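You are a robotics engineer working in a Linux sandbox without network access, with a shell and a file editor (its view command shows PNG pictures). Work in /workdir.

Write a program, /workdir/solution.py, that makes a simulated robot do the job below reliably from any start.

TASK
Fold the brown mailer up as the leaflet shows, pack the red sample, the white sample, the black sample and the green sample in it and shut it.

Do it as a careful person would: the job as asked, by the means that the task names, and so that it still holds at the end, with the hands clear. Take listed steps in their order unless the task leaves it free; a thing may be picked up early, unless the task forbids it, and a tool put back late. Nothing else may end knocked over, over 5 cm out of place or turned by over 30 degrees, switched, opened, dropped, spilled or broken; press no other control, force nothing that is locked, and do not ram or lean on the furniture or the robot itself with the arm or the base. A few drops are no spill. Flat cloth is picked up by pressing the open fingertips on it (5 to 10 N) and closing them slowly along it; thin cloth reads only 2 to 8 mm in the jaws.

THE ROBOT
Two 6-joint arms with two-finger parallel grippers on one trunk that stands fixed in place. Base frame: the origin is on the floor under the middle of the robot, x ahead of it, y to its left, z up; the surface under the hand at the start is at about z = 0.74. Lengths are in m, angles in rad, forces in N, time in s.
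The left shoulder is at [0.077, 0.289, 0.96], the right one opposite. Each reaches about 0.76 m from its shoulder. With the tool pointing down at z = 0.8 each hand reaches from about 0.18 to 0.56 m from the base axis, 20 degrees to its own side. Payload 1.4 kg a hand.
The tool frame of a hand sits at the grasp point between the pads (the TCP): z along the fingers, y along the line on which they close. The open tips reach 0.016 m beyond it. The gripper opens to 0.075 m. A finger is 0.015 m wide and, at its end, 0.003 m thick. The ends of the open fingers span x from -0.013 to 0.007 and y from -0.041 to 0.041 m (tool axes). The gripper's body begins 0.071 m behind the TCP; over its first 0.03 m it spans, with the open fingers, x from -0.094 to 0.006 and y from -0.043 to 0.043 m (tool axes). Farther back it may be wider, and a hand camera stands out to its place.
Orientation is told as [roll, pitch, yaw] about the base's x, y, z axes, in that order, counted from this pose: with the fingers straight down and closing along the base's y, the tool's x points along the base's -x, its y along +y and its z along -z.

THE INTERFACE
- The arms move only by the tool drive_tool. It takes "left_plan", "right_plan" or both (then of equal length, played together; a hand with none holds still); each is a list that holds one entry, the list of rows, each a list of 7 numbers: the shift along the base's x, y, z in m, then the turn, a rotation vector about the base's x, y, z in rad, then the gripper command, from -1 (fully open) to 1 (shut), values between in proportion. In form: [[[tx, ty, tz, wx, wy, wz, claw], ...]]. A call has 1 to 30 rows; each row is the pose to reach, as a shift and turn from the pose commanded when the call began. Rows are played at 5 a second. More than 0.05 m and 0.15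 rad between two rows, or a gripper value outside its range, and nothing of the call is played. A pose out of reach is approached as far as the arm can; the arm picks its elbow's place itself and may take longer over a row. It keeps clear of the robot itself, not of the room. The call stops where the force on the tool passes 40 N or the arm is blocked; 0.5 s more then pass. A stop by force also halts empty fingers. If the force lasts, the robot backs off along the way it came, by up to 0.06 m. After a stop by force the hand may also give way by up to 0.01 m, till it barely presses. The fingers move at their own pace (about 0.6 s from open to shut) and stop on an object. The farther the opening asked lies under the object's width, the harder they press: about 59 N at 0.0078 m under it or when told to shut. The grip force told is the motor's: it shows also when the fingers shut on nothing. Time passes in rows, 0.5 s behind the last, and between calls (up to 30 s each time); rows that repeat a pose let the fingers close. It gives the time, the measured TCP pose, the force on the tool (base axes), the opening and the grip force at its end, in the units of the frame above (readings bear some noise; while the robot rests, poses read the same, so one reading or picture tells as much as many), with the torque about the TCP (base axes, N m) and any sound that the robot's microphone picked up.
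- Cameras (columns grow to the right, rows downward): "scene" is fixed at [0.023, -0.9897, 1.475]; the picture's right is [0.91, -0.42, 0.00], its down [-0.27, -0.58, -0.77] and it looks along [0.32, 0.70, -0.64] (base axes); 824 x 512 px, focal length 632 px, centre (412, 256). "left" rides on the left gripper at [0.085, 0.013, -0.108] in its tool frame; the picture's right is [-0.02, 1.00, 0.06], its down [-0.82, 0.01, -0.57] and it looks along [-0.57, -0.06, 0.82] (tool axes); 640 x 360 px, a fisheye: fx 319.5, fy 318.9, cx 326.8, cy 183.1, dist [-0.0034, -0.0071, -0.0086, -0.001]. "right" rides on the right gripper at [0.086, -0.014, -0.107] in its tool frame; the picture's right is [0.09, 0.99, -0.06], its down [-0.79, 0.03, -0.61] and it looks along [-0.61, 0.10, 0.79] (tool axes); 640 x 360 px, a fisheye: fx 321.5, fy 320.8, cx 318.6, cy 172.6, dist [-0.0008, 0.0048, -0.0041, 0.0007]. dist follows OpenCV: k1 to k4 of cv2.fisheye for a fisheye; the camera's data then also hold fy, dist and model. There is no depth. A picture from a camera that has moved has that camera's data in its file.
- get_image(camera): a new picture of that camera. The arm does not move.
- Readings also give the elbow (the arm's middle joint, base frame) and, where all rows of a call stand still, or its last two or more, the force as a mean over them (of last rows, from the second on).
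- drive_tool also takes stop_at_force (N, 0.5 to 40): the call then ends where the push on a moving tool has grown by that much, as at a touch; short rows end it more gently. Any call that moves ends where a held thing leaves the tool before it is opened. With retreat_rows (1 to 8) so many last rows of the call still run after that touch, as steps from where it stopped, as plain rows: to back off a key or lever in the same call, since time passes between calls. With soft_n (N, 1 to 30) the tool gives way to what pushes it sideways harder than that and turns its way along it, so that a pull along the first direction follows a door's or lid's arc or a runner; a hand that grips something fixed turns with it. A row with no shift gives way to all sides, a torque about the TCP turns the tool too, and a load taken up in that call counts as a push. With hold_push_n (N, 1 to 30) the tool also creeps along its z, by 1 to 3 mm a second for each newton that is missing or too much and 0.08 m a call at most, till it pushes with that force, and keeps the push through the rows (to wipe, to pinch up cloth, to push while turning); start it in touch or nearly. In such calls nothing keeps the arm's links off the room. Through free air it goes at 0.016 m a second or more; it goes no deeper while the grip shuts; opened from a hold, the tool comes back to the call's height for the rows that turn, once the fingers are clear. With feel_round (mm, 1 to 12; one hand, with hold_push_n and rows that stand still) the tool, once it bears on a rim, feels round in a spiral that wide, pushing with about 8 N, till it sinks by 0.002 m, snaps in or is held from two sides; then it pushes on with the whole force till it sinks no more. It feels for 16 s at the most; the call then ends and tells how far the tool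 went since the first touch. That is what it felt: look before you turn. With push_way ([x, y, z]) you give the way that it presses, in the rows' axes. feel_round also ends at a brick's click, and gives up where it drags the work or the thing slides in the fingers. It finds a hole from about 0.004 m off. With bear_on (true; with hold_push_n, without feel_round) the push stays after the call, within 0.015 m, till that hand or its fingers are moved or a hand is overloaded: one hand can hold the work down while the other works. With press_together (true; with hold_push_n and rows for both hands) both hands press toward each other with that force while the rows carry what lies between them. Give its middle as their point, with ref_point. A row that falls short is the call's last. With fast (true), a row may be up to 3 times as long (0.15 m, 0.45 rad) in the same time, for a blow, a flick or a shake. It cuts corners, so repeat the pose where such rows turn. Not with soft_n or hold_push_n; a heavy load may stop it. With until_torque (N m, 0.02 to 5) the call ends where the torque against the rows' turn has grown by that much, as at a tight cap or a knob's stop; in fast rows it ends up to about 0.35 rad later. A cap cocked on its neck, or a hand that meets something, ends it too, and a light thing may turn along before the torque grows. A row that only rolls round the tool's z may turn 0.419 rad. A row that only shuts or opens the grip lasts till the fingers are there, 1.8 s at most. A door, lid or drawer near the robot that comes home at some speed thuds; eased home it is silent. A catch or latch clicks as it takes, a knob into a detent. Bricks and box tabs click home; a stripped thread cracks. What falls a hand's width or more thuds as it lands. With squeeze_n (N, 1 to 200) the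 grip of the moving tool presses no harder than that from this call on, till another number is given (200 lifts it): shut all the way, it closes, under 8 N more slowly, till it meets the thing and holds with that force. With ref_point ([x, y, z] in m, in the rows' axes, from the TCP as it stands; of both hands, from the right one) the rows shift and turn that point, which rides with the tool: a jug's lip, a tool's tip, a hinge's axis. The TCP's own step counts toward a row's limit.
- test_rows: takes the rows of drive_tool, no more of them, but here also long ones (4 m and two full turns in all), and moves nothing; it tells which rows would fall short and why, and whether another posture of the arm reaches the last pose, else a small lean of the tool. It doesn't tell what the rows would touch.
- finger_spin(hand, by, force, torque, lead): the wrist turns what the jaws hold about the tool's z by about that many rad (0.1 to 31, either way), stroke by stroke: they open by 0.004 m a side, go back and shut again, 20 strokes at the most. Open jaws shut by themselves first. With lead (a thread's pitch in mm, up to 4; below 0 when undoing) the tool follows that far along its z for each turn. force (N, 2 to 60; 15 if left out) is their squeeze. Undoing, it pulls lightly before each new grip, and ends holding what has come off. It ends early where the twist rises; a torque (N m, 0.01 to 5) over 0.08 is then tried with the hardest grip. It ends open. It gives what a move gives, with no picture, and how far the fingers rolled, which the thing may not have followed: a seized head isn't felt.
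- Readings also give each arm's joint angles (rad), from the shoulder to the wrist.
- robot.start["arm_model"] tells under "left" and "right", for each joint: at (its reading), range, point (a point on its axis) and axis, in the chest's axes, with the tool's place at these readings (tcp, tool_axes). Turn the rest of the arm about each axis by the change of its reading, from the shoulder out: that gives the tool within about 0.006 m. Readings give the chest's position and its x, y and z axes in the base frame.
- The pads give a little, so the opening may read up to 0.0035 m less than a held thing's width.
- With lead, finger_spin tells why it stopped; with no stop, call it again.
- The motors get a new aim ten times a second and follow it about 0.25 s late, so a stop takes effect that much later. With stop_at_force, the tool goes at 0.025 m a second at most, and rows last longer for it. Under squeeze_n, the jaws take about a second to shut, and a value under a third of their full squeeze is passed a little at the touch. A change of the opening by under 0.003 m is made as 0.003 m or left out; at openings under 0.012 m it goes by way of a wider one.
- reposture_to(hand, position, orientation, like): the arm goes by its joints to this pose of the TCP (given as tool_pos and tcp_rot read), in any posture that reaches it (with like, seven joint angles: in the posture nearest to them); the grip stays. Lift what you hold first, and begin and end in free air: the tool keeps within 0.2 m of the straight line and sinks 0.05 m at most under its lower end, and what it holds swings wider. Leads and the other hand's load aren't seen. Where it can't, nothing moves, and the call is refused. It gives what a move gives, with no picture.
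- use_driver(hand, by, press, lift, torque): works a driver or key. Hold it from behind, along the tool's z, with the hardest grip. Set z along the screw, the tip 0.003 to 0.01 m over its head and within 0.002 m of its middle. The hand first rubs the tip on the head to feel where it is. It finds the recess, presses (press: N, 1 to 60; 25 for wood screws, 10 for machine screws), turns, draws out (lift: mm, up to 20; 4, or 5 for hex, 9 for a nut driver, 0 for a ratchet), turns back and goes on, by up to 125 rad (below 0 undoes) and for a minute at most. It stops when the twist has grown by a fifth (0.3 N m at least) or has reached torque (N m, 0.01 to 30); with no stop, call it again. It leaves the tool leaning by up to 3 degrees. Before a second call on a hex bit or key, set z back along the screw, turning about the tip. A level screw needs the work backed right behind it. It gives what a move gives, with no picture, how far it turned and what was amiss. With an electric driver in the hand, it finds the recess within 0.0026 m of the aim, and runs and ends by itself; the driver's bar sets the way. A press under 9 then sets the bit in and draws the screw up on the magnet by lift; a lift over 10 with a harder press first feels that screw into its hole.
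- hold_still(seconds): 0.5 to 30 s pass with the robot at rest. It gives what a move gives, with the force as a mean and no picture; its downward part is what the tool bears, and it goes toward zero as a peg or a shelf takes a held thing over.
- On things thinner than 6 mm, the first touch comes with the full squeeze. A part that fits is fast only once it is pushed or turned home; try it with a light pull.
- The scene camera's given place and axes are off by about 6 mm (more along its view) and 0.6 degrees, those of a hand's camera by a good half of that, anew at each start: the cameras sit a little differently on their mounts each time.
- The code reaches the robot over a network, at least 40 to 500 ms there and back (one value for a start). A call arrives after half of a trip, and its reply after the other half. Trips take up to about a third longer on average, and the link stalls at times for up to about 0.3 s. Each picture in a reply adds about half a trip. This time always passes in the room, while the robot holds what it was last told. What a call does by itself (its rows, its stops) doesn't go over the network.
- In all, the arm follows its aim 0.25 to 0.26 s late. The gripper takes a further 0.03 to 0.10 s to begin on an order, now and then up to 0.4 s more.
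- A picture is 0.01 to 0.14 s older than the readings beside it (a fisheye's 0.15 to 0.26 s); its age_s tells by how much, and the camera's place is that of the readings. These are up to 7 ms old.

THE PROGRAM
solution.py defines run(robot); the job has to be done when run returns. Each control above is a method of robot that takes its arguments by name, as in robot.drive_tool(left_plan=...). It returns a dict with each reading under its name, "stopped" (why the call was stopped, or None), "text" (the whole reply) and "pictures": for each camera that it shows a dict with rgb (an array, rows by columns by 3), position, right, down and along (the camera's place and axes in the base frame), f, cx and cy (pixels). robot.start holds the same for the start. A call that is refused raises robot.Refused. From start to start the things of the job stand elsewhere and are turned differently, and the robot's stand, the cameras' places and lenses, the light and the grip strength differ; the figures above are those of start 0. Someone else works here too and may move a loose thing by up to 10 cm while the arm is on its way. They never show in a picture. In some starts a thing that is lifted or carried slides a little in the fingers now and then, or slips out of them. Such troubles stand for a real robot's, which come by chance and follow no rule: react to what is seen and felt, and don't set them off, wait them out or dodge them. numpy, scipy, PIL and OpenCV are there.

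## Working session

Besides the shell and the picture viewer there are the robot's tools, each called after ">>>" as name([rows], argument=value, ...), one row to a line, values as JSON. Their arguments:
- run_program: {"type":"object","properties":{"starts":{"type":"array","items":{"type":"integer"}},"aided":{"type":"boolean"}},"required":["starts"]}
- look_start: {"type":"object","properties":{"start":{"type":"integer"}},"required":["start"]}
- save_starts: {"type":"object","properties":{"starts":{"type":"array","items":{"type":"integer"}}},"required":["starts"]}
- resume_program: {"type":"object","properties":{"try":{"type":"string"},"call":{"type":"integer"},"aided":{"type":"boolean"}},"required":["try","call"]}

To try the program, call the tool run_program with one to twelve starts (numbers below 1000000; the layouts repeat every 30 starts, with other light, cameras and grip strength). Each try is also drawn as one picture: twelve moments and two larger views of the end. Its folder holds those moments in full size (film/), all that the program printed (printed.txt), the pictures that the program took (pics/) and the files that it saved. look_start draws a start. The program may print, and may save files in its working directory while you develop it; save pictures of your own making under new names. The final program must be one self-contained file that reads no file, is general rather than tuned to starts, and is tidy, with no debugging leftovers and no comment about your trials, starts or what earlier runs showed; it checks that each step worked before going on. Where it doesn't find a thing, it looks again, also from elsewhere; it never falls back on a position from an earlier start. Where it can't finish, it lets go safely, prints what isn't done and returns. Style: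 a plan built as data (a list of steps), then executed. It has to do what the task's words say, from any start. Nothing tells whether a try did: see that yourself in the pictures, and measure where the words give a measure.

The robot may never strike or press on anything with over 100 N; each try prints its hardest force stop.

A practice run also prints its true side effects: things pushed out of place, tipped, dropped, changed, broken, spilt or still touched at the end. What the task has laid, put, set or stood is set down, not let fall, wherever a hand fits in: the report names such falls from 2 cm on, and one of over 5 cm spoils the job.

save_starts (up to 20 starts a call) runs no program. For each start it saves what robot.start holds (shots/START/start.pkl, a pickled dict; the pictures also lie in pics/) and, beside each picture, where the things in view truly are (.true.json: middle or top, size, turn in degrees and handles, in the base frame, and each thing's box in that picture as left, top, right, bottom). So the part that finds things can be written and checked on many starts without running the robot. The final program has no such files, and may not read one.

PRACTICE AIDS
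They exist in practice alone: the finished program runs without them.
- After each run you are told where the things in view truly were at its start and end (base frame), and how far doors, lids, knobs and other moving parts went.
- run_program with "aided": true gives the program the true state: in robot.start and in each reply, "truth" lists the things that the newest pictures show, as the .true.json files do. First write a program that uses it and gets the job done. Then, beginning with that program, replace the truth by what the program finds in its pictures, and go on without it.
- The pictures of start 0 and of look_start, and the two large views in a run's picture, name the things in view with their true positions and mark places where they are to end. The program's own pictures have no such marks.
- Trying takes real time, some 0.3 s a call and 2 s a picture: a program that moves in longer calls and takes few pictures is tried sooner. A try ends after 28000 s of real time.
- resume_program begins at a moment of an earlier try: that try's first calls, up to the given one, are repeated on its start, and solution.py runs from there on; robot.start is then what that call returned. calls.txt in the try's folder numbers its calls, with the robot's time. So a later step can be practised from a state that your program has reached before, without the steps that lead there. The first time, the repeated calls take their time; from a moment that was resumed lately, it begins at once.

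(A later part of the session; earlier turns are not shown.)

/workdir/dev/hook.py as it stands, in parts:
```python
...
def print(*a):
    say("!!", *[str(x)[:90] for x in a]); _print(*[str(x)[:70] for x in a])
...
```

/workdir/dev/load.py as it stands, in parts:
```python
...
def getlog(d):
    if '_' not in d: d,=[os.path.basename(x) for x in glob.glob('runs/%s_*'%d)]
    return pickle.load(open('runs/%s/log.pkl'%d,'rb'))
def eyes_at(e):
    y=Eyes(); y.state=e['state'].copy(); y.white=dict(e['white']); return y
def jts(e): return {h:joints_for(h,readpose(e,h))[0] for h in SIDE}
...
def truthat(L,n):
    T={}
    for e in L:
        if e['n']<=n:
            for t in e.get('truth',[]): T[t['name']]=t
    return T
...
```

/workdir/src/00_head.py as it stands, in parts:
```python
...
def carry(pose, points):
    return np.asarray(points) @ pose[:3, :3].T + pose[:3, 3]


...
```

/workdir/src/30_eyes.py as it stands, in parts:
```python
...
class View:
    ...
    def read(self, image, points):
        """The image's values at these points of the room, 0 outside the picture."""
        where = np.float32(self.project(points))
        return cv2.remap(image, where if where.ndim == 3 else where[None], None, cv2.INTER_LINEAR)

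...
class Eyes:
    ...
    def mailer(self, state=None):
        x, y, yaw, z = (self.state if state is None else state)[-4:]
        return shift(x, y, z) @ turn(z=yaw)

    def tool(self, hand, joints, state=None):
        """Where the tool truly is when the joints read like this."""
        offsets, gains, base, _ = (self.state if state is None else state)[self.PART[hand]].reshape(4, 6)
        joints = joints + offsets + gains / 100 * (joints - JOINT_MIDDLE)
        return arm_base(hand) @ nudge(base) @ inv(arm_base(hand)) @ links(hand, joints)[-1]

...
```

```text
truly, at the end (base frame, m): brown mailer middle [0.398, 0.004, 0.756], turned -92.0 degrees; red sample middle [0.235, -0.424, 0.74], turned -61.0 degrees; brown mailer inside top [0.402, 0.004, 0.756], turned -92.0 degrees; white sample middle [0.504, 0.304, 0.74], turned -129.0 degrees; black sample middle [0.365, -0.461, 0.74], turned 137.0 degrees; green sample middle [0.434, 0.388, 0.74], turned -171.0 degrees; brown mailer left front ear middle [0.359, 0.106, 0.818], turned to 89.8 degrees (shut 90.0, open 0.0); brown mailer right front ear middle [0.351, -0.095, 0.818], turned to 87.4 degrees (shut 90.0, open 0.0); brown mailer left inner wall middle [0.411, 0.205, 0.77], turned to 6.9 degrees (shut 90.0, open 0.0); brown mailer right inner wall middle [0.41, -0.15, 0.802], turned to 64.1 degrees (shut 90.0, open 0.0); brown mailer right wall top middle [0.399, -0.162, 0.774], turned to 37.6 degrees (shut 90.0, open 0.0); brown mailer left wall top middle [0.405, 0.174, 0.758], turned to 15.7 degrees (shut 90.0, open 0.0); brown mailer right outer wall middle [0.396, -0.13, 0.764], turned to 15.4 degrees (shut 90.0, open 0.0); brown mailer left outer wall middle [0.403, 0.139, 0.757], turned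 to 0.2 degrees (shut 90.0, open 0.0); brown mailer front wall middle [0.328, 0.007, 0.809], turned to 48.1 degrees (shut 90.0, open 0.0); brown mailer right back ear middle [0.484, -0.105, 0.761], turned to 78.6 degrees (shut 90.0, open 0.0)
truly, parts that move: brown mailer right wall top turns from 90 (shut) to 0 (open) degrees: 0 at the start, 0 to 75.8 on the way, 37.6 at the end; brown mailer right outer wall turns from 90 (shut) to 0 (open) degrees: 0 at the start, 0 to 90.3 on the way, 15.4 at the end; brown mailer right inner wall turns from 90 (shut) to 0 (open) degrees: 0 at the start, 0 to 113.8 on the way, 64.1 at the end; brown mailer left front ear turns from 90 (shut) to 0 (open) degrees: -0 at the start, -0 to 95.8 on the way, 89.8 at the end; brown mailer right front ear turns from 90 (shut) to 0 (open) degrees: -0 at the start, -0 to 91 on the way, 87.4 at the end; brown mailer right back ear turns from 90 (shut) to 0 (open) degrees: 0 at the start, 0 to 89.9 on the way, 78.6 at the end; brown mailer left wall top turns from 90 (shut) to 0 (open) degrees: 0 at the start, -0.1 to 38.8 on the way, 15.7 at the end; brown mailer left outer wall turns from 90 (shut) to 0 (open) degrees: 0 at the start, 0 to 0.7 on the way, 0.2 at the end
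move samples out of the way: the white sample is not where it was seen
stand the walls up and lock the right side: the tabs of the right side
stand the walls up and lock the right side: the back ear is not in the
stand the walls up and lock the right side: the back ear is not in the
stand the walls up and lock the right side: the mailer was not seen
Not done: stand the walls up and lock the right side; lock the left side; set th

start 24: the program ran to its end; ended at 791 s after 375 calls; force stops 0; side effects: none; picture: runs/074_start24/film.png
truly, at the start (base frame, m): brown mailer middle [0.372, 0.151, 0.738], turned -93.0 degrees; red sample middle [0.58, 0.446, 0.746], turned 89.0 degrees; brown mailer inside top [0.376, 0.15, 0.74], turned -93.0 degrees; white sample middle [0.516, -0.102, 0.746], turned 59.0 degrees; black sample middle [0.414, -0.187, 0.746], turned 12.0 degrees; green sample middle [0.313, 0.452, 0.746], turned 160.0 degrees; brown mailer right front ear middle [0.272, 0.026, 0.738], turned to -0.0 degrees (shut 90.0, open 0.0); brown mailer left wall top middle [0.38, 0.32, 0.738], turned to 0.0 degrees (shut 90.0, open 0.0); brown mailer left inner wall middle [0.382, 0.355, 0.738], turned to 0.0 degrees (shut 90.0, open 0.0); brown mailer left front ear middle [0.284, 0.283, 0.738], turned to -0.0 degrees (shut 90.0, open 0.0); brown mailer left outer wall middle [0.378, 0.285, 0.738], turned to 0.0 degrees (shut 90.0, open 0.0); brown mailer right inner wall middle [0.363, -0.053, 0.738], turned to 0.0 degrees (shut 90.0, open 0.0); brown mailer right wall top middle [0.365, -0.019, 0.738], turned to 0.0 degrees (shut 90.0, open 0.0); brown mailer right outer wall middle [0.366, 0.016, 0.738], turned to 0.0 degrees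 (shut 90.0, open 0.0); brown mailer left back ear middle [0.472, 0.275, 0.738], turned to 0.0 degrees (shut 90.0, open 0.0); brown mailer front wall middle [0.277, 0.155, 0.738], turned to 0.0 degrees (shut 90.0, open 0.0)
truly, at the end (base frame, m): brown mailer right wall top middle [0.385, -0.079, 0.801], turned to 93.2 degrees (shut 90.0, open 0.0); brown mailer left wall top middle [0.386, 0.122, 0.801], turned to 91.5 degrees (shut 90.0, open 0.0); brown mailer right lid wing middle [0.385, -0.07, 0.775], turned to 91.4 degrees (shut 90.0, open 0.0); brown mailer left lid wing middle [0.386, 0.113, 0.775], turned to 91.8 degrees (shut 90.0, open 0.0); brown mailer right outer wall middle [0.385, -0.082, 0.77], turned to 89.6 degrees (shut 90.0, open 0.0); brown mailer left outer wall middle [0.386, 0.125, 0.77], turned to 89.6 degrees (shut 90.0, open 0.0); brown mailer right inner wall middle [0.385, -0.075, 0.77], turned to 86.1 degrees (shut 90.0, open 0.0); brown mailer left inner wall middle [0.386, 0.118, 0.77], turned to 87.9 degrees (shut 90.0, open 0.0); brown mailer lid middle [0.386, 0.022, 0.799], turned to 90.9 degrees (shut 90.0, open 0.0); brown mailer front wall middle [0.321, 0.022, 0.769], turned to 89.2 degrees (shut 90.0, open 0.0); brown mailer tuck flap middle [0.324, 0.022, 0.768], turned to 88.7 degrees (shut 90.0, open 0.0); brown mailer back wall middle [0.449, 0.021, 0.77], turned to 91.2 degrees (shut 90.0, open 0.0); wood stain tin middle [0.383, -0.417, 0.796], turned 2.0 degrees; glue bottle middle [0.542, -0.395, 0.824], turned -146.0 degrees
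truly, parts that move: brown mailer right front ear turns from 90 (shut) to 0 (open) degrees: -0 at the start, -0 to 91.4 on the way, 89.6 at the end; brown mailer left wall top turns from 90 (shut) to 0 (open) degrees: 0 at the start, 0 to 98.9 on the way, 91.5 at the end; brown mailer left inner wall turns from 90 (shut) to 0 (open) degrees: 0 at the start, 0 to 110.6 on the way, 87.9 at the end; brown mailer left front ear turns from 90 (shut) to 0 (open) degrees: -0 at the start, -0 to 91.4 on the way, 89.6 at the end; brown mailer left outer wall turns from 90 (shut) to 0 (open) degrees: 0 at the start, 0 to 90.4 on the way, 89.6 at the end; brown mailer right inner wall turns from 90 (shut) to 0 (open) degrees: 0 at the start, 0 to 111 on the way, 86.1 at the end; brown mailer right wall top turns from 90 (shut) to 0 (open) degrees: 0 at the start, -0.1 to 94.9 on the way, 93.2 at the end; brown mailer right outer wall turns from 90 (shut) to 0 (open) degrees: 0 at the start, 0 to 90.4 on the way, 89.6 at the end
The mailer is folded, packed and shut.

start 26: the program ran to its end; ended at 394 s after 189 calls; force stops 0; side effects: none; picture: runs/074_start26/film.png
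truly, at the start (base frame, m): brown mailer middle [0.41, 0.069, 0.738], turned -92.0 degrees; red sample middle [0.392, 0.388, 0.745], turned 0.0 degrees; brown mailer inside top [0.414, 0.069, 0.739], turned -92.0 degrees; white sample middle [0.592, 0.298, 0.745], turned -43.0 degrees; black sample middle [0.585, -0.261, 0.745], turned -169.0 degrees; green sample middle [0.493, -0.345, 0.745], turned 89.0 degrees; brown mailer left front ear middle [0.321, 0.201, 0.738], turned to -0.0 degrees (shut 90.0, open 0.0); brown mailer left outer wall middle [0.415, 0.204, 0.738], turned to 0.0 degrees (shut 90.0, open 0.0); brown mailer left wall top middle [0.416, 0.239, 0.738], turned to 0.0 degrees (shut 90.0, open 0.0); brown mailer left inner wall middle [0.418, 0.273, 0.738], turned to 0.0 degrees (shut 90.0, open 0.0); brown mailer front wall middle [0.315, 0.073, 0.738], turned to 0.0 degrees (shut 90.0, open 0.0); brown mailer left back ear middle [0.509, 0.194, 0.738], turned to 0.0 degrees (shut 90.0, open 0.0); brown mailer back wall middle [0.506, 0.066, 0.738], turned to -0.0 degrees (shut 90.0, open 0.0); brown mailer right front ear middle [0.311, -0.056, 0.738], turned to -0.0 degrees (shut 90.0, open 0.0); brown mailer left lid wing middle [0.605, 0.178, 0.738], turned to 0.0 degrees (shut 90.0, open 0.0); brown mailer right outer wall middle [0.405, -0.066, 0.738], turned to 0.0 degrees (shut 90.0, open 0.0)
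truly, at the end (base frame, m): brown mailer middle [0.395, 0.009, 0.738], turned -91.0 degrees; red sample middle [0.392, 0.388, 0.745], turned 0.0 degrees; brown mailer inside top [0.399, 0.009, 0.739], turned -91.0 degrees; white sample middle [0.592, 0.298, 0.745], turned -43.0 degrees; black sample middle [0.585, -0.261, 0.745], turned -169.0 degrees; green sample middle [0.493, -0.345, 0.745], turned 89.0 degrees; brown mailer left front ear middle [0.333, 0.11, 0.78], turned to 89.9 degrees (shut 90.0, open 0.0); brown mailer left inner wall middle [0.398, 0.211, 0.752], turned to 6.7 degrees (shut 90.0, open 0.0); brown mailer right wall top middle [0.393, -0.133, 0.791], turned to 37.2 degrees (shut 90.0, open 0.0); brown mailer right inner wall middle [0.393, -0.106, 0.809], turned to 63.2 degrees (shut 90.0, open 0.0); brown mailer right front ear middle [0.33, -0.089, 0.78], turned to 90.2 degrees (shut 90.0, open 0.0); brown mailer left wall top middle [0.398, 0.179, 0.739], turned to 15.6 degrees (shut 90.0, open 0.0); brown mailer right outer wall middle [0.393, -0.114, 0.763], turned to 51.6 degrees (shut 90.0, open 0.0); brown mailer left outer wall middle [0.397, 0.144, 0.738], turned to 0.2 degrees (shut 90.0, open 0.0); brown mailer left back ear middle [0.461, 0.108, 0.78], turned to 89.5 degrees (shut 90.0, open 0.0); brown mailer right back ear middle [0.458, -0.092, 0.78], turned to 90.0 degrees (shut 90.0, open 0.0)
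truly, parts that move: brown mailer left front ear turns from 90 (shut) to 0 (open) degrees: -0 at the start, -0 to 97 on the way, 89.9 at the end; brown mailer left outer wall turns from 90 (shut) to 0 (open) degrees: 0 at the start, 0 to 0.5 on the way, 0.2 at the end; brown mailer left wall top turns from 90 (shut) to 0 (open) degrees: 0 at the start, 0 to 39.1 on the way, 15.6 at the end; brown mailer left inner wall turns from 90 (shut) to 0 (open) degrees: 0 at the start, 0 to 23.1 on the way, 6.7 at the end; brown mailer front wall turns from 90 (shut) to 0 (open) degrees: 0 at the start, 0 to 82.1 on the way, 47.8 at the end; brown mailer left back ear turns from 90 (shut) to 0 (open) degrees: 0 at the start, 0 to 103.9 on the way, 89.5 at the end; brown mailer back wall turns from 90 (shut) to 0 (open) degrees: -0 at the start, -0 to 89.1 on the way, 45.3 at the end; brown mailer right front ear turns from 90 (shut) to 0 (open) degrees: -0 at the start, -0 to 125.4 on the way, 90.2 at the end
stand the walls up and lock the right side: the tabs of the right side
stand the walls up and lock the right side: the back ear is not in the
stand the walls up and lock the right side: the back ear is not in the
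stand the walls up and lock the right side: the back ear is not in the
Not done: stand the walls up and lock the right side; lock the left side; set th

start 27: the program ran to its end; ended at 781 s after 375 calls; force stops 1, the hardest at 40 N; side effects: none; picture: runs/074_start27/film.png
truly, at the start (base frame, m): brown mailer middle [0.318, 0.076, 0.741], turned -95.0 degrees; red sample middle [0.45, -0.268, 0.749], turned 125.0 degrees; brown mailer inside top [0.322, 0.075, 0.743], turned -95.0 degrees; white sample middle [0.537, -0.25, 0.749], turned 138.0 degrees; black sample middle [0.246, 0.377, 0.749], turned 110.0 degrees; green sample middle [0.59, 0.256, 0.749], turned -99.0 degrees; brown mailer right outer wall middle [0.306, -0.059, 0.741], turned to 0.0 degrees (shut 90.0, open 0.0); brown mailer right wall top middle [0.303, -0.094, 0.741], turned to 0.0 degrees (shut 90.0, open 0.0); brown mailer left outer wall middle [0.331, 0.21, 0.741], turned to 0.0 degrees (shut 90.0, open 0.0); brown mailer right inner wall middle [0.299, -0.128, 0.741], turned to 0.0 degrees (shut 90.0, open 0.0); brown mailer left back ear middle [0.424, 0.195, 0.741], turned to 0.0 degrees (shut 90.0, open 0.0); brown mailer left wall top middle [0.334, 0.245, 0.741], turned to 0.0 degrees (shut 90.0, open 0.0); brown mailer right back ear middle [0.4, -0.061, 0.741], turned to 0.0 degrees (shut 90.0, open 0.0); brown mailer left inner wall middle [0.337, 0.279, 0.741], turned to 0.0 degrees (shut 90.0, open 0.0); brown mailer right front ear middle [0.213, -0.044, 0.741], turned to -0.0 degrees (shut 90.0, open 0.0); brown mailer back wall middle [0.414, 0.067, 0.741], turned to -0.0 degrees (shut 90.0, open 0.0)
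truly, at the end (base frame, m): brown mailer left wall top middle [0.389, 0.098, 0.804], turned to 90.6 degrees (shut 90.0, open 0.0); brown mailer right wall top middle [0.386, -0.102, 0.804], turned to 93.4 degrees (shut 90.0, open 0.0); brown mailer left lid wing middle [0.388, 0.089, 0.778], turned to 91.5 degrees (shut 90.0, open 0.0); brown mailer right lid wing middle [0.386, -0.093, 0.778], turned to 91.6 degrees (shut 90.0, open 0.0); brown mailer left outer wall middle [0.389, 0.101, 0.773], turned to 89.6 degrees (shut 90.0, open 0.0); brown mailer right outer wall middle [0.386, -0.106, 0.773], turned to 89.6 degrees (shut 90.0, open 0.0); brown mailer left inner wall middle [0.388, 0.094, 0.773], turned to 88.8 degrees (shut 90.0, open 0.0); brown mailer right inner wall middle [0.386, -0.098, 0.773], turned to 85.9 degrees (shut 90.0, open 0.0); brown mailer lid middle [0.387, -0.002, 0.802], turned to 90.9 degrees (shut 90.0, open 0.0); brown mailer front wall middle [0.323, -0.001, 0.772], turned to 89.2 degrees (shut 90.0, open 0.0); brown mailer tuck flap middle [0.326, -0.001, 0.771], turned to 88.7 degrees (shut 90.0, open 0.0); brown mailer back wall middle [0.45, -0.003, 0.773], turned to 91.2 degrees (shut 90.0, open 0.0)
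truly, parts that move: brown mailer right outer wall turns from 90 (shut) to 0 (open) degrees: 0 at the start, 0 to 90.4 on the way, 89.6 at the end; brown mailer right wall top turns from 90 (shut) to 0 (open) degrees: 0 at the start, -0.1 to 94.9 on the way, 93.4 at the end; brown mailer left outer wall turns from 90 (shut) to 0 (open) degrees: 0 at the start, 0 to 90.4 on the way, 89.6 at the end; brown mailer right inner wall turns from 90 (shut) to 0 (open) degrees: 0 at the start, 0 to 111.2 on the way, 85.9 at the end; brown mailer left back ear turns from 90 (shut) to 0 (open) degrees: 0 at the start, 0 to 94.7 on the way, 89.6 at the end; brown mailer left wall top turns from 90 (shut) to 0 (open) degrees: 0 at the start, 0 to 98.7 on the way, 90.6 at the end; brown mailer right back ear turns from 90 (shut) to 0 (open) degrees: 0 at the start, 0 to 90.4 on the way, 89.6 at the end; brown mailer left inner wall turns from 90 (shut) to 0 (open) degrees: 0 at the start, 0 to 109.1 on the way, 88.8 at the end
pack the red sample: the red sample is not where it was seen
The mailer is folded, packed and shut.

start 28: the program ran to its end; ended at 574 s after 270 calls; force stops 1, the hardest at 40 N; side effects: none; picture: runs/074_start28/film.png
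truly, at the start (base frame, m): brown mailer middle [0.426, 0.133, 0.745], turned -63.0 degrees; red sample middle [0.328, -0.205, 0.752], turned 43.0 degrees; brown mailer inside top [0.43, 0.134, 0.746], turned -63.0 degrees; white sample middle [0.324, 0.448, 0.752], turned 8.0 degrees; black sample middle [0.508, 0.382, 0.752], turned -175.0 degrees; green sample middle [0.461, -0.163, 0.752], turned 118.0 degrees; brown mailer front wall middle [0.342, 0.089, 0.745], turned to 0.0 degrees (shut 90.0, open 0.0); brown mailer right front ear middle [0.401, -0.025, 0.745], turned to -0.0 degrees (shut 90.0, open 0.0); brown mailer left inner wall middle [0.333, 0.314, 0.745], turned to 0.0 degrees (shut 90.0, open 0.0); brown mailer left wall top middle [0.349, 0.284, 0.745], turned to 0.0 degrees (shut 90.0, open 0.0); brown mailer left front ear middle [0.284, 0.204, 0.745], turned to -0.0 degrees (shut 90.0, open 0.0); brown mailer left outer wall middle [0.365, 0.253, 0.745], turned to 0.0 degrees (shut 90.0, open 0.0); brown mailer right outer wall middle [0.488, 0.012, 0.745], turned to 0.0 degrees (shut 90.0, open 0.0); brown mailer right wall top middle [0.504, -0.019, 0.745], turned to 0.0 degrees (shut 90.0, open 0.0); brown mailer left back ear middle [0.452, 0.29, 0.745], turned to 0.0 degrees (shut 90.0, open 0.0); brown mailer right inner wall middle [0.519, -0.049, 0.745], turned to 0.0 degrees (shut 90.0, open 0.0)
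truly, at the end (base frame, m): brown mailer middle [0.403, 0.065, 0.745], turned -85.0 degrees; red sample middle [0.398, -0.329, 0.752], turned 43.0 degrees; brown mailer inside top [0.407, 0.065, 0.746], turned -85.0 degrees; white sample middle [0.324, 0.448, 0.752], turned 8.0 degrees; black sample middle [0.46, 0.42, 0.752], turned -175.0 degrees; green sample middle [0.481, -0.268, 0.752], turned 119.0 degrees; brown mailer left front ear middle [0.333, 0.162, 0.786], turned to 82.8 degrees (shut 90.0, open 0.0); brown mailer left inner wall middle [0.384, 0.265, 0.759], turned to 6.1 degrees (shut 90.0, open 0.0); brown mailer left wall top middle [0.387, 0.234, 0.746], turned to 16.2 degrees (shut 90.0, open 0.0); brown mailer left outer wall middle [0.39, 0.199, 0.745], turned to 0.2 degrees (shut 90.0, open 0.0); brown mailer left back ear middle [0.457, 0.172, 0.787], turned to 86.6 degrees (shut 90.0, open 0.0); brown mailer right inner wall middle [0.418, -0.094, 0.796], turned to 62.5 degrees (shut 90.0, open 0.0); brown mailer front wall middle [0.32, 0.057, 0.769], turned to 51.5 degrees (shut 90.0, open 0.0); brown mailer right front ear middle [0.352, -0.04, 0.787], turned to 89.8 degrees (shut 90.0, open 0.0); brown mailer right wall top middle [0.419, -0.101, 0.764], turned to 29.1 degrees (shut 90.0, open 0.0); brown mailer left lid wing middle [0.543, 0.194, 0.837], turned to 0.0 degrees (shut 90.0, open 0.0)
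truly, parts that move: brown mailer front wall turns from 90 (shut) to 0 (open) degrees: 0 at the start, 0 to 88.9 on the way, 51.5 at the end; brown mailer right front ear turns from 90 (shut) to 0 (open) degrees: -0 at the start, -0 to 90.6 on the way, 89.8 at the end; brown mailer left inner wall turns from 90 (shut) to 0 (open) degrees: 0 at the start, 0 to 22.2 on the way, 6.1 at the end; brown mailer left wall top turns from 90 (shut) to 0 (open) degrees: 0 at the start, 0 to 40.1 on the way, 16.2 at the end; brown mailer left front ear turns from 90 (shut) to 0 (open) degrees: -0 at the start, -0 to 100.8 on the way, 82.8 at the end; brown mailer left outer wall turns from 90 (shut) to 0 (open) degrees: 0 at the start, 0 to 0.8 on the way, 0.2 at the end; brown mailer right outer wall turns from 90 (shut) to 0 (open) degrees: 0 at the start, 0 to 90.4 on the way, 15.2 at the end; brown mailer right wall top turns from 90 (shut) to 0 (open) degrees: 0 at the start, -0.1 to 74.4 on the way, 29.1 at the end
stand the walls up and lock the right side: the front wall does not co
stand the walls up and lock the right side: the tabs of the right side
stand the walls up and lock the right side: the back ear is not in the
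stand the walls up and lock the right side: the tabs of the right side
Not done: stand the walls up and lock the right side; lock the left side; set th

start 29: the program ran to its end; ended at 473 s after 243 calls; force stops 0; side effects: none; picture: runs/074_start29/film.png
truly, at the start (base frame, m): brown mailer middle [0.364, -0.054, 0.741], turned -109.0 degrees; red sample middle [0.36, 0.29, 0.748], turned -40.0 degrees; brown mailer inside top [0.368, -0.055, 0.742], turned -109.0 degrees; white sample middle [0.448, -0.325, 0.748], turned 101.0 degrees; black sample middle [0.307, -0.392, 0.748], turned 29.0 degrees; green sample middle [0.46, 0.297, 0.748], turned -121.0 degrees; brown mailer left front ear middle [0.316, 0.098, 0.741], turned to -0.0 degrees (shut 90.0, open 0.0); brown mailer right outer wall middle [0.321, -0.182, 0.741], turned to 0.0 degrees (shut 90.0, open 0.0); brown mailer right wall top middle [0.31, -0.215, 0.741], turned to 0.0 degrees (shut 90.0, open 0.0); brown mailer right back ear middle [0.413, -0.206, 0.741], turned to 0.0 degrees (shut 90.0, open 0.0); brown mailer right inner wall middle [0.299, -0.248, 0.741], turned to 0.0 degrees (shut 90.0, open 0.0); brown mailer left outer wall middle [0.408, 0.074, 0.741], turned to 0.0 degrees (shut 90.0, open 0.0); brown mailer left wall top middle [0.419, 0.107, 0.741], turned to 0.0 degrees (shut 90.0, open 0.0); brown mailer left inner wall middle [0.43, 0.139, 0.741], turned to 0.0 degrees (shut 90.0, open 0.0); brown mailer right front ear middle [0.234, -0.146, 0.741], turned to -0.0 degrees (shut 90.0, open 0.0); brown mailer back wall middle [0.455, -0.085, 0.741], turned to -0.0 degrees (shut 90.0, open 0.0)
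truly, at the end (base frame, m): brown mailer middle [0.366, 0.022, 0.749], turned -88.0 degrees; red sample middle [0.329, 0.373, 0.748], turned -40.0 degrees; brown mailer inside top [0.37, 0.022, 0.75], turned -88.0 degrees; white sample middle [0.448, -0.325, 0.748], turned 101.0 degrees; black sample middle [0.307, -0.392, 0.748], turned 29.0 degrees; green sample middle [0.509, 0.314, 0.748], turned -121.0 degrees; brown mailer left front ear middle [0.304, 0.125, 0.798], turned to 79.9 degrees (shut 90.0, open 0.0); brown mailer left inner wall middle [0.362, 0.224, 0.761], turned to 5.9 degrees (shut 90.0, open 0.0); brown mailer right inner wall middle [0.377, -0.15, 0.796], turned to 56.3 degrees (shut 90.0, open 0.0); brown mailer left wall top middle [0.362, 0.192, 0.75], turned to 13.8 degrees (shut 90.0, open 0.0); brown mailer right front ear middle [0.309, -0.079, 0.798], turned to 89.9 degrees (shut 90.0, open 0.0); brown mailer right wall top middle [0.372, -0.146, 0.764], turned to 18.2 degrees (shut 90.0, open 0.0); brown mailer left outer wall middle [0.363, 0.157, 0.749], turned to 0.0 degrees (shut 90.0, open 0.0); brown mailer right outer wall middle [0.371, -0.112, 0.755], turned to 12.4 degrees (shut 90.0, open 0.0); glue bottle middle [0.331, 0.497, 0.827], turned -178.0 degrees; brown mailer left back ear middle [0.457, 0.124, 0.77], turned to 89.8 degrees (shut 90.0, open 0.0)
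truly, parts that move: brown mailer left front ear turns from 90 (shut) to 0 (open) degrees: -0 at the start, -0 to 93.5 on the way, 79.9 at the end; brown mailer right outer wall turns from 90 (shut) to 0 (open) degrees: 0 at the start, -0.1 to 90.4 on the way, 12.4 at the end; brown mailer right wall top turns from 90 (shut) to 0 (open) degrees: 0 at the start, 0 to 77.8 on the way, 18.2 at the end; brown mailer right back ear turns from 90 (shut) to 0 (open) degrees: 0 at the start, 0 to 90.7 on the way, 70.3 at the end; brown mailer right inner wall turns from 90 (shut) to 0 (open) degrees: 0 at the start, 0 to 111.7 on the way, 56.3 at the end; brown mailer left outer wall turns from 90 (shut) to 0 (open) degrees: 0 at the start, 0 to 0.6 on the way, 0 at the end; brown mailer left wall top turns from 90 (shut) to 0 (open) degrees: 0 at the start, 0 to 40.5 on the way, 13.8 at the end; brown mailer left inner wall turns from 90 (shut) to 0 (open) degrees: 0 at the start, 0 to 23.1 on the way, 5.9 at the end
stand the walls up and lock the right side: the tabs of the right side
stand the walls up and lock the right side: the back wall has sprung b
stand the walls up and lock the right side: the mailer was not seen
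stand the walls up and lock the right side: the mailer was not seen
Not done: stand the walls up and lock the right side; lock the left side; set th
```

```bash
cd /workdir && dev/o
```

```text
16:54
== 074_start4
!! stand the walls up and lock the right side: the tabs of the right side have not clicked ho
!! stand the walls up and lock the right side: the back ear is not in the fingers
!! stand the walls up and lock the right side: the back ear is not in the fingers
!! stand the walls up and lock the right side: the back ear is not in the fingers
#218 482s 10 stand the walls u
#218 482s 10 stand the walls up and l | [383  73   0 733] err[-2.7 -3.   0.4  0.6] F47 B46 rO52 rT32 rI70
== 074_start17
   spy black True [ 605.7 -258.3  141.1] true [ 603. -262.  141.  742.]
   spy black True [ 511.1 -326.2  139.6] true [ 513. -331.  140.  742.]
#32 59s 1 move samples out of 
   #142 stopped in row 11 (right hand): the force on the tool passed its limit at 40 N (
#154 336s 10 stand the walls u
   spy red True [382.3 216.   91. ] true [388. 213. -89. 742.]
#205 440s 13 pack the red samp
!! The mailer is folded, packed and shut.
#339 704s 19 shut the lid | [382  -1   1 736] err[0.3 1.6 0.1 2.3] F89 B91 LID91 TK88
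== 074_start18
   spy red True [472.9 286.7 -10.2] true [475. 283. 169. 739.]
!! move samples out of the way: the red sample is not in the fingers
   spy red True [464.5 230.8 161.4] true [469. 231. 162. 739.]
   spy white True [331.6 283.6 132.7] true [335. 281. 132. 739.]
   spy white True [263.9 285.3  94.4] true [267. 281.  94. 739.]
   spy red True [490.3 316.1 162.1] true [493. 312. 162. 739.]
#79 159s 1 move samples out of
!! stand the walls up and lock the right side: the tabs of the right side have not clicked ho
!! stand the walls up and lock the right side: the back ear is not in the fingers
!! stand the walls up and lock the right side: the back ear is not in the fingers
!! stand the walls up and lock the right side: the back ear is not in the fingers
#243 553s 10 stand the walls u
#243 553s 10 stand the walls up and l | [390   4  -1 734] err[-3.3 -0.4 -0.1  1.9] F48 B45 rO52 rT39 rI62
== 074_start21
   #128 the right forearm leant on something, up to 5 N
#132 257s 8 fold the right bac
   #171 stopped in row 10 (right hand): the force on the tool passed its limit at 40 N (
!! stand the walls up and lock the right side: the tabs of the right side have not clicked ho
!! stand the walls up and lock the right side: the back ear is not in the fingers
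!! stand the walls up and lock the right side: the back ear is not in the fingers
!! stand the walls up and lock the right side: the back ear is not in the fingers
#227 489s 10 stand the walls u
#227 489s 10 stand the walls up and l | [392  35  -5 743] err[-3.  -2.1 -0.6  1.2] F47 B46 lbe85 rO52 rT37 rI65
== 074_start22
   spy white True [585.4 366.6 127.8] true [584. 371. 128. 748.]
   spy green True [393.4 492.9  30.2] true [392. 497.  27. 748.]
#21 23s 0 find the mailer and 
   spy red True [ 373.2 -227.5   82.8] true [ 373. -223.  -97.  748.]
   spy red True [ 503.8 -299.7   83.6] true [ 503. -294.  -96.  748.]
#43 86s 1 move samples out of 
   spy red True [ 503.5 -299.2   84.3] true [ 503. -294.  -96.  748.]
   spy red True [ 380.1 -218.6   90. ] true [ 386. -216.   90.  748.]
#207 465s 13 pack the red samp
   spy white True [588.1 370.2 128.4] true [584. 371. 128. 748.]
#236 517s 14 pack the white sa
!! The mailer is folded, packed and shut.
#340 730s 19 shut the lid | [382   3   1 743] err[ 0.  -1.7 -0.1  1.9] F89 B91 LID91 TK89
== 074_start23
   spy white False None true [ 484.  177. -130.  740.]
!! move samples out of the way: the white sample is not where it was seen
   spy white True [479.6 174.9  50.8] true [ 484.  177. -130.  740.]
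#56 107s 1 move samples out of
!! stand the walls up and lock the right side: the tabs of the right side have not clicked ho
!! stand the walls up and lock the right side: the back ear is not in the fingers
   fit 0.46 [390.4  -2.7  -1.4]
   fit 0.45 [390.1 -10.4  -1.3]
!! stand the walls up and lock the right side: the back ear is not in the fingers
   fit 0.09 [390.6   4.8  -3.8]
   fit 0.18 [441.9  -5.6  -0.7]
!! stand the walls up and lock the right side: the mailer was not seen
#219 492s 10 stand the walls u
#219 492s 10 stand the walls up and l | [390  -3  -1 734] err[ -7.6  -6.7   0.6 -21.8] F48 B22 rfe87 rbe79 rO15 rT38 rI64
== 074_start24
   spy red True [583.4 449.2  89.8] true [580. 446.  89. 746.]
   spy red True [385.9 245.8  91.2] true [390. 245. -89. 746.]
#218 475s 13 pack the red samp
!! The mailer is folded, packed and shut.
#375 790s 19 shut the lid | [385  21   0 740] err[ 0.3 -1.4 -0.1  1.6] F89 B91 LID91 TK89
== 074_start26
!! stand the walls up and lock the right side: the tabs of the right side have not clicked ho
   fit 0.64 [389.8   1.8   0. ]
!! stand the walls up and lock the right side: the back ear is not in the fingers
   fit 0.63 [390.4   3.4  -0.1]
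!! stand the walls up and lock the right side: the back ear is not in the fingers
   fit 0.66 [392.    5.8  -0.5]
!! stand the walls up and lock the right side: the back ear is not in the fingers
#189 394s 10 stand the walls u
#189 394s 10 stand the walls up and l | [392   6   0 739] err[-3.  -3.2  0.5  0.7] F48 B45 rO52 rT37 rI63
== 074_start27
   #161 stopped in row 10 (left hand): the force on the tool passed its limit at 40 N (t
#172 390s 11 lock the left sid
   spy red False None true [ 331. -157.   87.  749.]
!! pack the red sample: the red sample is not where it was seen
#241 506s 13 pack the red samp
   spy white True [ 393.  -229.2   93.1] true [ 394. -225.  -88.  749.]
#270 560s 14 pack the white sa
   spy black True [243.9 380.8 110.2] true [246. 377. 110. 749.]
#300 618s 15 pack the black sa
!! The mailer is folded, packed and shut.
#375 780s 19 shut the lid | [387  -3  -1 740] err[ 0.2 -0.9  0.3 -0.6] F89 B91 LID91 TK89
== 074_start28
   spy green True [ 465.2 -164.4  119. ] true [ 461. -163.  118.  752.]
   spy green True [ 485.3 -270.   119.2] true [ 481. -268.  119.  752.]
#54 105s 1 move samples out of
   fit 0.28 [393.   74.5  12.4]
#68 126s 2 slide the mailer be
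   gauge left back ear 96 true 89.6
#102 190s 5 fold the left back
!! stand the walls up and lock the right side: the front wall does not come up
   fit 0.49 [395.7  58.5   4.5]
   fit 0.55 [396.5  57.9   5. ]
   #192 stopped in row 2 (right hand): the held thing left the tool; the commanded pose 
   #206 stopped in row 11 (right hand): the force on the tool passed its limit at 40 N (
!! stand the walls up and lock the right side: the tabs of the right side have not clicked ho
!! stand the walls up and lock the right side: the back ear is not in the fingers
   fit 0.56 [403.1  59.2   6.1]
!! stand the walls up and lock the right side: the tabs of the right side have not clicked ho
#270 574s 10 stand the walls u
#270 574s 10 stand the walls up and l | [403  59   6 746] err[ 0.1 -5.8  1.1  1.1] F52 B46 lfe83 lbe87 rO15 rT29 rI62
== 074_start29
   spy red True [356.6 292.3 139.5] true [360. 290. -40. 748.]
   spy red True [324.3 374.8 139.7] true [329. 373. -40. 748.]
#43 75s 1 move samples out of 
!! stand the walls up and lock the right side: the tabs of the right side have not clicked ho
   gauge back 30 true 4.0
!! stand the walls up and lock the right side: the back wall has sprung back
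   fit 0.23 [390.7 -12.3  -2.1]
   fit 0.17 [393.   -2.4   7. ]
!! stand the walls up and lock the right side: the mailer was not seen
   fit 0.22 [390.4 -12.5  -2.4]
   fit 0.16 [393.   -3.8   8.3]
!! stand the walls up and lock the right side: the mailer was not seen
#243 473s 10 stand the walls u
#243 473s 10 stand the walls up and l | [387 -13  -6 741] err[ 20.6 -34.9  -7.6  -8. ] F45 B7 lfe80 rbe70 rO12 rI56
```

```bash
cd /workdir && cat tmp/w1.py; python tmp/w1.py 074; cat dev/tr
```

```text
exec(open('/workdir/dev/load.py').read())
for d in sorted(glob.glob('runs/064_*')+glob.glob('runs/070_*')) if len(sys.argv)<2 else sorted(glob.glob('runs/%s_*'%sys.argv[1])):
    L=getlog(d[5:]); o=d[5:]+':'; prev=''
    for i,e in enumerate(L):
        w=e.get('where','')
        if w=='roll_side' and prev=='stand_walls':
            for k in (i-2,i-1):
                x=L[k]; y=eyes_at(x); q=jts(x); T=truthat(L,x['n']); m=T['brown mailer']; M=inv(shift(*np.multiply(m['centre'],1000))@turn(z=m['yaw']+90))
                P=y.tool('left',q['left'])
                o+=' | #%d L%s F%.0f B%.0f lfe%.0f lbe%.0f'%(x['n'],np.int32(np.round(carry(inv(y.mailer())@P,(-16,22,-3.3)))),*[T['brown mailer '+k]['now'] for k in('front wall','back wall','left front ear','left back ear')])
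            o+=' err%s f%s'%(y.state[-4:]-np.r_[np.multiply(m['centre'][:2],1000),wrap(m['yaw']+90),m['centre'][2]*1000],np.int32(x['left_ft_force']))
        prev=w
    print(o)
074_start17:
074_start18:
074_start21:
074_start22:
074_start23:
074_start24:
074_start26:
074_start27:
074_start28:
074_start29:
074_start4:
#!/usr/bin/env python
"tr RUN a b [w]: tips in mailer frame (w: world), forces, gaps per call; truth changes"
exec(open('/workdir/dev/load.py').read())
L=getlog(sys.argv[1]); a,b=map(int,sys.argv[2:4]); AB={"front wall": "F", "back wall": "B", "lid": "LID", "tuck flap": "TK"}; seen={}
for h in SIDE:
    for k, v in (("lid wing", "W"), ("front ear", "fe"), ("back ear", "be"), ("outer wall", "O"), ("wall top", "T"), ("inner wall", "I")): AB[f"{h} {k}"] = h[0] + v
I=lambda v:','.join('%d'%round(x) for x in v)
for e in L:
    o=''
    if 'left_tool_pos' in e and 'state' in e:
        y=eyes_at(e); M=shift(z=-y.table) if 'w' in sys.argv[4:] else inv(y.mailer()); q=jts(e); o='\n%d %s'%(e['n'],e.get('where','')[:9])
        for h in SIDE:
            v=np.r_[carry(M@y.tool(h,q[h]),TIP),e[h+'_opening']*1000,e[h+'_ft_force']]
            if abs(v-seen.get(h,0)).max()>2.5 and 'q' not in sys.argv[4:]: o+=' %s %s g%.0f'%(h[0].upper(),I(v[:3]),v[3])+(' F'+I(v[4:]) if abs(v[4:]).max()>3.5 else ''); seen[h]=v
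        o+=' '+(e['stopped'] or '')[:70]+''.join(re.findall('heard.*',e['text']))+' |'
    for t in e.get('truth',[]):
        k=t['name'].replace('brown mailer ','')
        if k in AB and abs(t['now']-seen.get(k,0))>2.5: o+=' %s%d'%(AB[k],round(t['now'])); seen[k]=t['now']
        if k=='brown mailer' or 'sample' in k:
            v=np.r_[np.multiply(t['centre'],1000),wrap(t['yaw']+90*(k=='brown mailer')),t.get('tilt',0)]
            if abs(v-seen.get(k,0)).max()>1.5: o+=' %s(%s)'%('M' if k=='brown mailer' else k[:3],I(v)); seen[k]=v
    if a<=e['n']<=b: print(o,end='')
print()
```

```bash
cd /workdir && cat src/20_mailer.py; cat dev/peek.py; cat dev/pics; dev/tr 074_start26 100 135
```

```text
# ---------------------------------------------------------------- the mailer and the samples

CARD = 3
SAMPLE = np.array([62, 42, 18])
COLOURS = ("red", "white", "black", "green")
Panel = namedtuple("Panel", "parent hinge outward corners")


def cut_blank():
    """The panels of the flat blank. Each hangs on its parent by a crease through the point hinge."""
    def whole(half):
        return half + [(x, -y) for x, y in reversed(half)]

    panels = {
        "floor": Panel(None, None, None, whole([(-64, 103.2), (64, 103.2)])),
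        "front": Panel("floor", (-64, 0), (-1, 0), whole([(-126.4, 100), (-64, 100)])),
        "back": Panel("floor", (64, 0), (1, 0), whole([(64, 100), (127.2, 100)])),
        "lid": Panel("back", (127.2, 0), (1, 0), whole([(127.2, 92), (251.5, 92)])),
        "flap": Panel("lid", (251.5, 0), (1, 0), whole([(251.5, 88), (293, 87), (303, 83), (308, 72)])),
    }
    for hand, side in SIDE.items():
        for name, parent, corners in (
                ("front ear", "front", [(-124.5, 100), (-121.5, 133), (-110, 159.7), (-67, 159.7), (-66, 100)]),
                ("back ear", "back", [(66, 100), (67, 159.7), (110, 159.7), (121.5, 133), (124.5, 100)]),
                ("outer", "floor", [(-64.5, 103.2), (-64.5, 166.2), (64.5, 166.2), (64.5, 103.2)]),
                ("top", f"{hand} outer", [(-60.5, 166.2), (-60.5, 173.1), (60.5, 173.1), (60.5, 166.2)]),
                ("inner", f"{hand} top", [(-60.5, 173.1), (-58.5, 233.2), (-45, 233.2), (-45, 236.1), (-22, 236.1),
                                          (-22, 233.2), (22, 233.2), (22, 236.1), (45, 236.1), (45, 233.2),
                                          (58.5, 233.2), (60.5, 173.1)]),
                ("wing", "lid", [(129, 92), (131, 103), (138.5, 114), (148, 124), (163, 135), (182, 145.7),
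                                 (226.5, 145.7), (244, 92)])):
            panels[f"{hand} {name}"] = Panel(parent, (0, side * corners[0][1]), (0, side),
                                             [(x, side * y) for x, y in corners])
    return panels


def trace(corners):
    """Points all round a panel, the way its edge runs at each, and their distance from a corner."""
    rows = []
    for a, b in zip(np.array(corners), np.roll(corners, -1, 0)):
        length = norm(b - a)
        for along in np.linspace(0, length, int(length / 5) + 1, endpoint=False):
            rows.append([*(a + (b - a) * along / length), 0, *((b - a) / length), 0, min(along, length - along)])
    rows = np.array(rows)
    return rows[:, :3], rows[:, 3:6], rows[:, 6]


PANELS = cut_blank()
BODY = ["floor", "front", "back"] + [f"{hand} {part}" for hand in SIDE for part in ("outer", "top")]
EDGES = {name: trace(panel.corners) for name, panel in PANELS.items()}


def panel_poses(folds):
    """Where the folds (panel: angle at its crease) take each panel from its place in the flat blank."""
    poses = {"floor": np.eye(4)}
    for name, (parent, hinge, outward, _) in PANELS.items():
        if parent:
            angle = folds.get(name, 0)
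            bend = turn(outward[1] * angle, -outward[0] * angle)
            poses[name] = poses[parent] @ shift(*hinge) @ bend @ shift(-hinge[0], -hinge[1])
    return poses


def card_points(folds, pitch):
    """Points spread evenly over the card."""
    flat = grid(np.arange(-120, 310, pitch), np.r_[-np.arange(pitch, 234, pitch), np.arange(0, 234, pitch)], [0])
    points = []
    for name, pose in panel_poses(folds).items():
        outline = np.float32(PANELS[name].corners)
        points.append(carry(pose, flat[[cv2.pointPolygonTest(outline, (x, y), False) > 0 for x, y, _ in flat]]))
    return np.vstack(points)



def _after_move(hands, out, paths, speed=150, *a, **k):
    if speed < 210: hands.robot.get_image(camera="scene")
_wrap(Hands, "move", _after_move)
#!/usr/bin/env python
"pics RUN n n n ... : pictures of these calls with the model outline; or a-b"
exec(open('/workdir/dev/load.py').read())
L=getlog(sys.argv[1]); ns=[]
for a in sys.argv[2:]:
    if a[0].isdigit(): r=list(map(int,a.split('-'))); ns+=[e['n'] for e in L if r[0]<=e['n']<=r[-1] and len(e['pictures'])==1]
ims=[]
for n in ns:
    e=[x for x in L if x['n']==n][0]; y=eyes_at([x for x in L if x['n']>n and x['call']!='get_image'][0] if any(x['n']>n and x['call']!='get_image' for x in L) else e); v=viewat(L,n,y); im=cv2.imdecode(list(e['pictures'].values())[0]['rgb'],1)
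    if 'raw' not in sys.argv:
        for name,pose in panel_poses(e['folds']).items():
            for u in v.project(carry(y.mailer()@pose,EDGES[name][0])): cv2.circle(im,tuple(np.int32(np.clip(u,-999,9999)).tolist()),0,(0,0,255),-1)
    if v.camera=='scene':
        c=np.int32(np.clip(v.project(carry(y.mailer(),(20,0,50))),(176,99),(824-176,512-99))); im=cv2.resize(im[c[1]-99:c[1]+99,c[0]-176:c[0]+176],(640,360),interpolation=cv2.INTER_CUBIC)
    cv2.putText(im,'%d %s'%(n,v.camera),(5,20),0,.6,(255,255,0),2); ims.append(im)
c=1 if len(ims)==1 else 2 if len(ims) in(2,4) else 3 if len(ims)<13 else 4
sheet(ims,c,{1:800,2:640,3:520,4:400}[c])

100 visit L -71,126,169 g75  |
101 crease_wa L -15,12,1 g0 F-2,2,17 R -90,-122,109 g30  |
102 lift_wall R -91,-100,29 g2  |
103 lift_wall R -67,-109,40 g2  | rfe72 F40
104 crease_wa R -77,-102,65 g30  | rfe86 F18
105 lift_wall R -78,-101,35 g2  |
106 lift_wall R -52,-110,36 g2  | rfe72 F62
107 crease_wa R -68,-100,69 g30  | rfe88 F32
108 lift_wall R -63,-101,37 g2  |
109 lift_wall R -38,-110,26 g2 F-1,0,5  | rfe72 F80
110 lift_wall  |
111 crease_wa R -57,-101,67 g30  | rfe87 F46
112 lift_wall R 106,-101,28 g2  | rbe88
113 lift_wall R 68,-106,47 g2  | rbe76 B52
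114 crease_wa R 79,-103,66 g30 F4,2,-1  | rbe87 B21
115 lift_wall R 90,-101,39 g2  |
116 lift_wall R 48,-106,40 g2  | rbe76 B75
117 crease_wa R 74,-102,74 g30  | rbe87 B32
118 lift_wall R 78,-102,44 g2  |
119 lift_wall R 36,-107,33 g2  | rbe76 B86
120 stand_wal R 33,-108,30 g2 F3,2,7  |
121 stand_wal L -41,100,121 g37 R 33,-108,30 g2 F-1,0,12  |
122 stand_wal L -46,73,72 g37 R 33,-108,30 g2 F0,0,9  |
123 stand_wal L 3,74,55 g37 F-3,0,18  | lbe97 lfe94
124 stand_wal L 4,74,54 g29 F-2,0,21  |
125 stand_wal R -7,-202,101 g0  | F82
128 roll_side R -7,-89,67 g72  | rT67 rI26 rO89 rbe90
129 roll_side R -9,-89,7 g33  | rI89
130 make_up_h R -9,-88,7 g33  |
131 make_up_h  |
132 make_up_h  |
133 make_up_h  |
134 roll_side R -8,-100,7 g8  | rI111
135 roll_side R -13,-104,-3 g9 F-2,3,24  | rT70
```

```bash
cd /workdir && cat > tmp/w1.py <<'E'
exec(open('/workdir/dev/load.py').read())
for d in sorted(glob.glob('runs/%s_*'%sys.argv[1])):
    L=getlog(d[5:]); o=d[9:]+':'
    i=[k for k,e in enumerate(L) if e.get('where')=='roll_side'][0]
    S=[e for e in L[:i] if e.get('where')=='stand_walls' and 'left_tool_pos' in e]
    for x in S[-4:]:
        y=eyes_at(x); q=jts(x); P=inv(y.mailer())@y.tool('left',q['left'])
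        o+=' |%d %s r%.1f'%(x['n'],np.int32(np.round(carry(P,(-16,0,-3.3)))),np.degrees(P[2,1]))
    T0=truthat(L,S[-4]['n']); T=truthat(L,L[i]['n']-1); m=T['brown mailer']
    o+=' F0 %.0f F%.1f B%.1f lfe%.0f lbe%.0f'%(T0['brown mailer front wall']['now'],*[T['brown mailer '+k]['now'] for k in('front wall','back wall','left front ear','left back ear')])
    o+=' err%s f%s m%s'%(y.state[-4:-2]-np.multiply(m['centre'][:2],1000),np.int32(x['left_ft_force']),np.int32(np.multiply(x['left_moment'],1000)))
    print(o)
E
python tmp/w1.py 074; dev/pics 074_start26 123-127 raw
```

```text
start17: |133 [-45 101  74] r0.0 |134 [  1 101  56] r-2.2 |135 [  2 101  54] r-1.5 |136 [  1 101  54] r-1.3 F0 50 F84.1 B88.5 lfe91 lbe95 err[-1.1  3.7] f[-1  0 19] m[150 -70   0]
start18: |180 [-46 101  75] r0.2 |181 [  2 102  57] r-2.7 |182 [  3 102  55] r-2.0 |183 [  3 101  55] r-1.7 F0 46 F83.2 B88.4 lfe93 lbe94 err[1.7 3.8] f[-1  0 19] m[ 250 -100   30]
start21: |162 [-45 101  75] r0.0 |163 [  4 100  58] r-2.7 |164 [  5 100  57] r-2.1 |165 [  5 100  57] r-1.9 F0 44 F82.3 B89.1 lfe94 lbe96 err[0.3 1.2] f[-3  0 20] m[ 230 -210   50]
start22: |137 [-45 100  74] r-0.1 |138 [  2 101  56] r-2.6 |139 [  2 102  54] r-1.9 |140 [  2 102  53] r-1.4 F0 47 F84.3 B88.2 lfe91 lbe93 err[ 0.8 -1.1] f[-1  0 19] m[240 -80  20]
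start23: |157 [-47 100  74] r0.2 |158 [  3 101  56] r-2.9 |159 [  4 101  55] r-2.4 |160 [  4 100  55] r-2.1 F0 47 F83.4 B88.0 lfe94 lbe95 err[-0.6 -0.1] f[-2  0 20] m[ 320 -180   60]
start24: |144 [-45 101  76] r-0.1 |145 [  2 102  57] r-1.6 |146 [  1 102  55] r-1.1 |147 [  1 101  55] r-0.7 F0 43 F83.6 B89.5 lfe90 lbe91 err[-1.9 -0.2] f[-1  0 20] m[270 -20 -20]
start26: |122 [-46 100  74] r0.1 |123 [  3 100  57] r-2.9 |124 [  4 100  56] r-2.2 |125 [ 4 99 56] r-1.8 F0 46 F81.9 B88.1 lfe94 lbe98 err[-0.5 -0.1] f[-2  0 20] m[ 260 -170  -10]
start27: |137 [-45 100  74] r0.4 |138 [  6 101  57] r-3.0 |139 [  6 102  55] r-2.2 |140 [  5 101  55] r-1.8 F0 44 F84.6 B89.1 lfe92 lbe92 err[-2.4  1.5] f[-1  0 19] m[ 260 -130   30]
start28: |183 [-44 100  74] r0.3 |184 [ -1 101  57] r-1.8 |185 [  0 102  56] r-1.4 |186 [  0 100  56] r-0.9 F0 51 F81.6 B92.1 lfe91 lbe98 err[3.5 0.9] f[-2  0 21] m[ 310 -210   90]
start29: |172 [-46  99  76] r0.2 |173 [  3 101  58] r-2.8 |174 [  3 101  55] r-2.1 |175 [  3 101  55] r-1.9 F0 45 F83.4 B88.3 lfe92 lbe94 err[-1.4  0.4] f[-2  0 20] m[ 260 -190    0]
start4: |148 [-45 100  76] r0.1 |149 [  2 101  58] r-2.5 |150 [  3 100  57] r-1.9 |151 [  3 100  57] r-1.7 F0 44 F80.5 B88.1 lfe92 lbe95 err[-0.6  1.6] f[-2  0 20] m[ 240 -150   10]
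```

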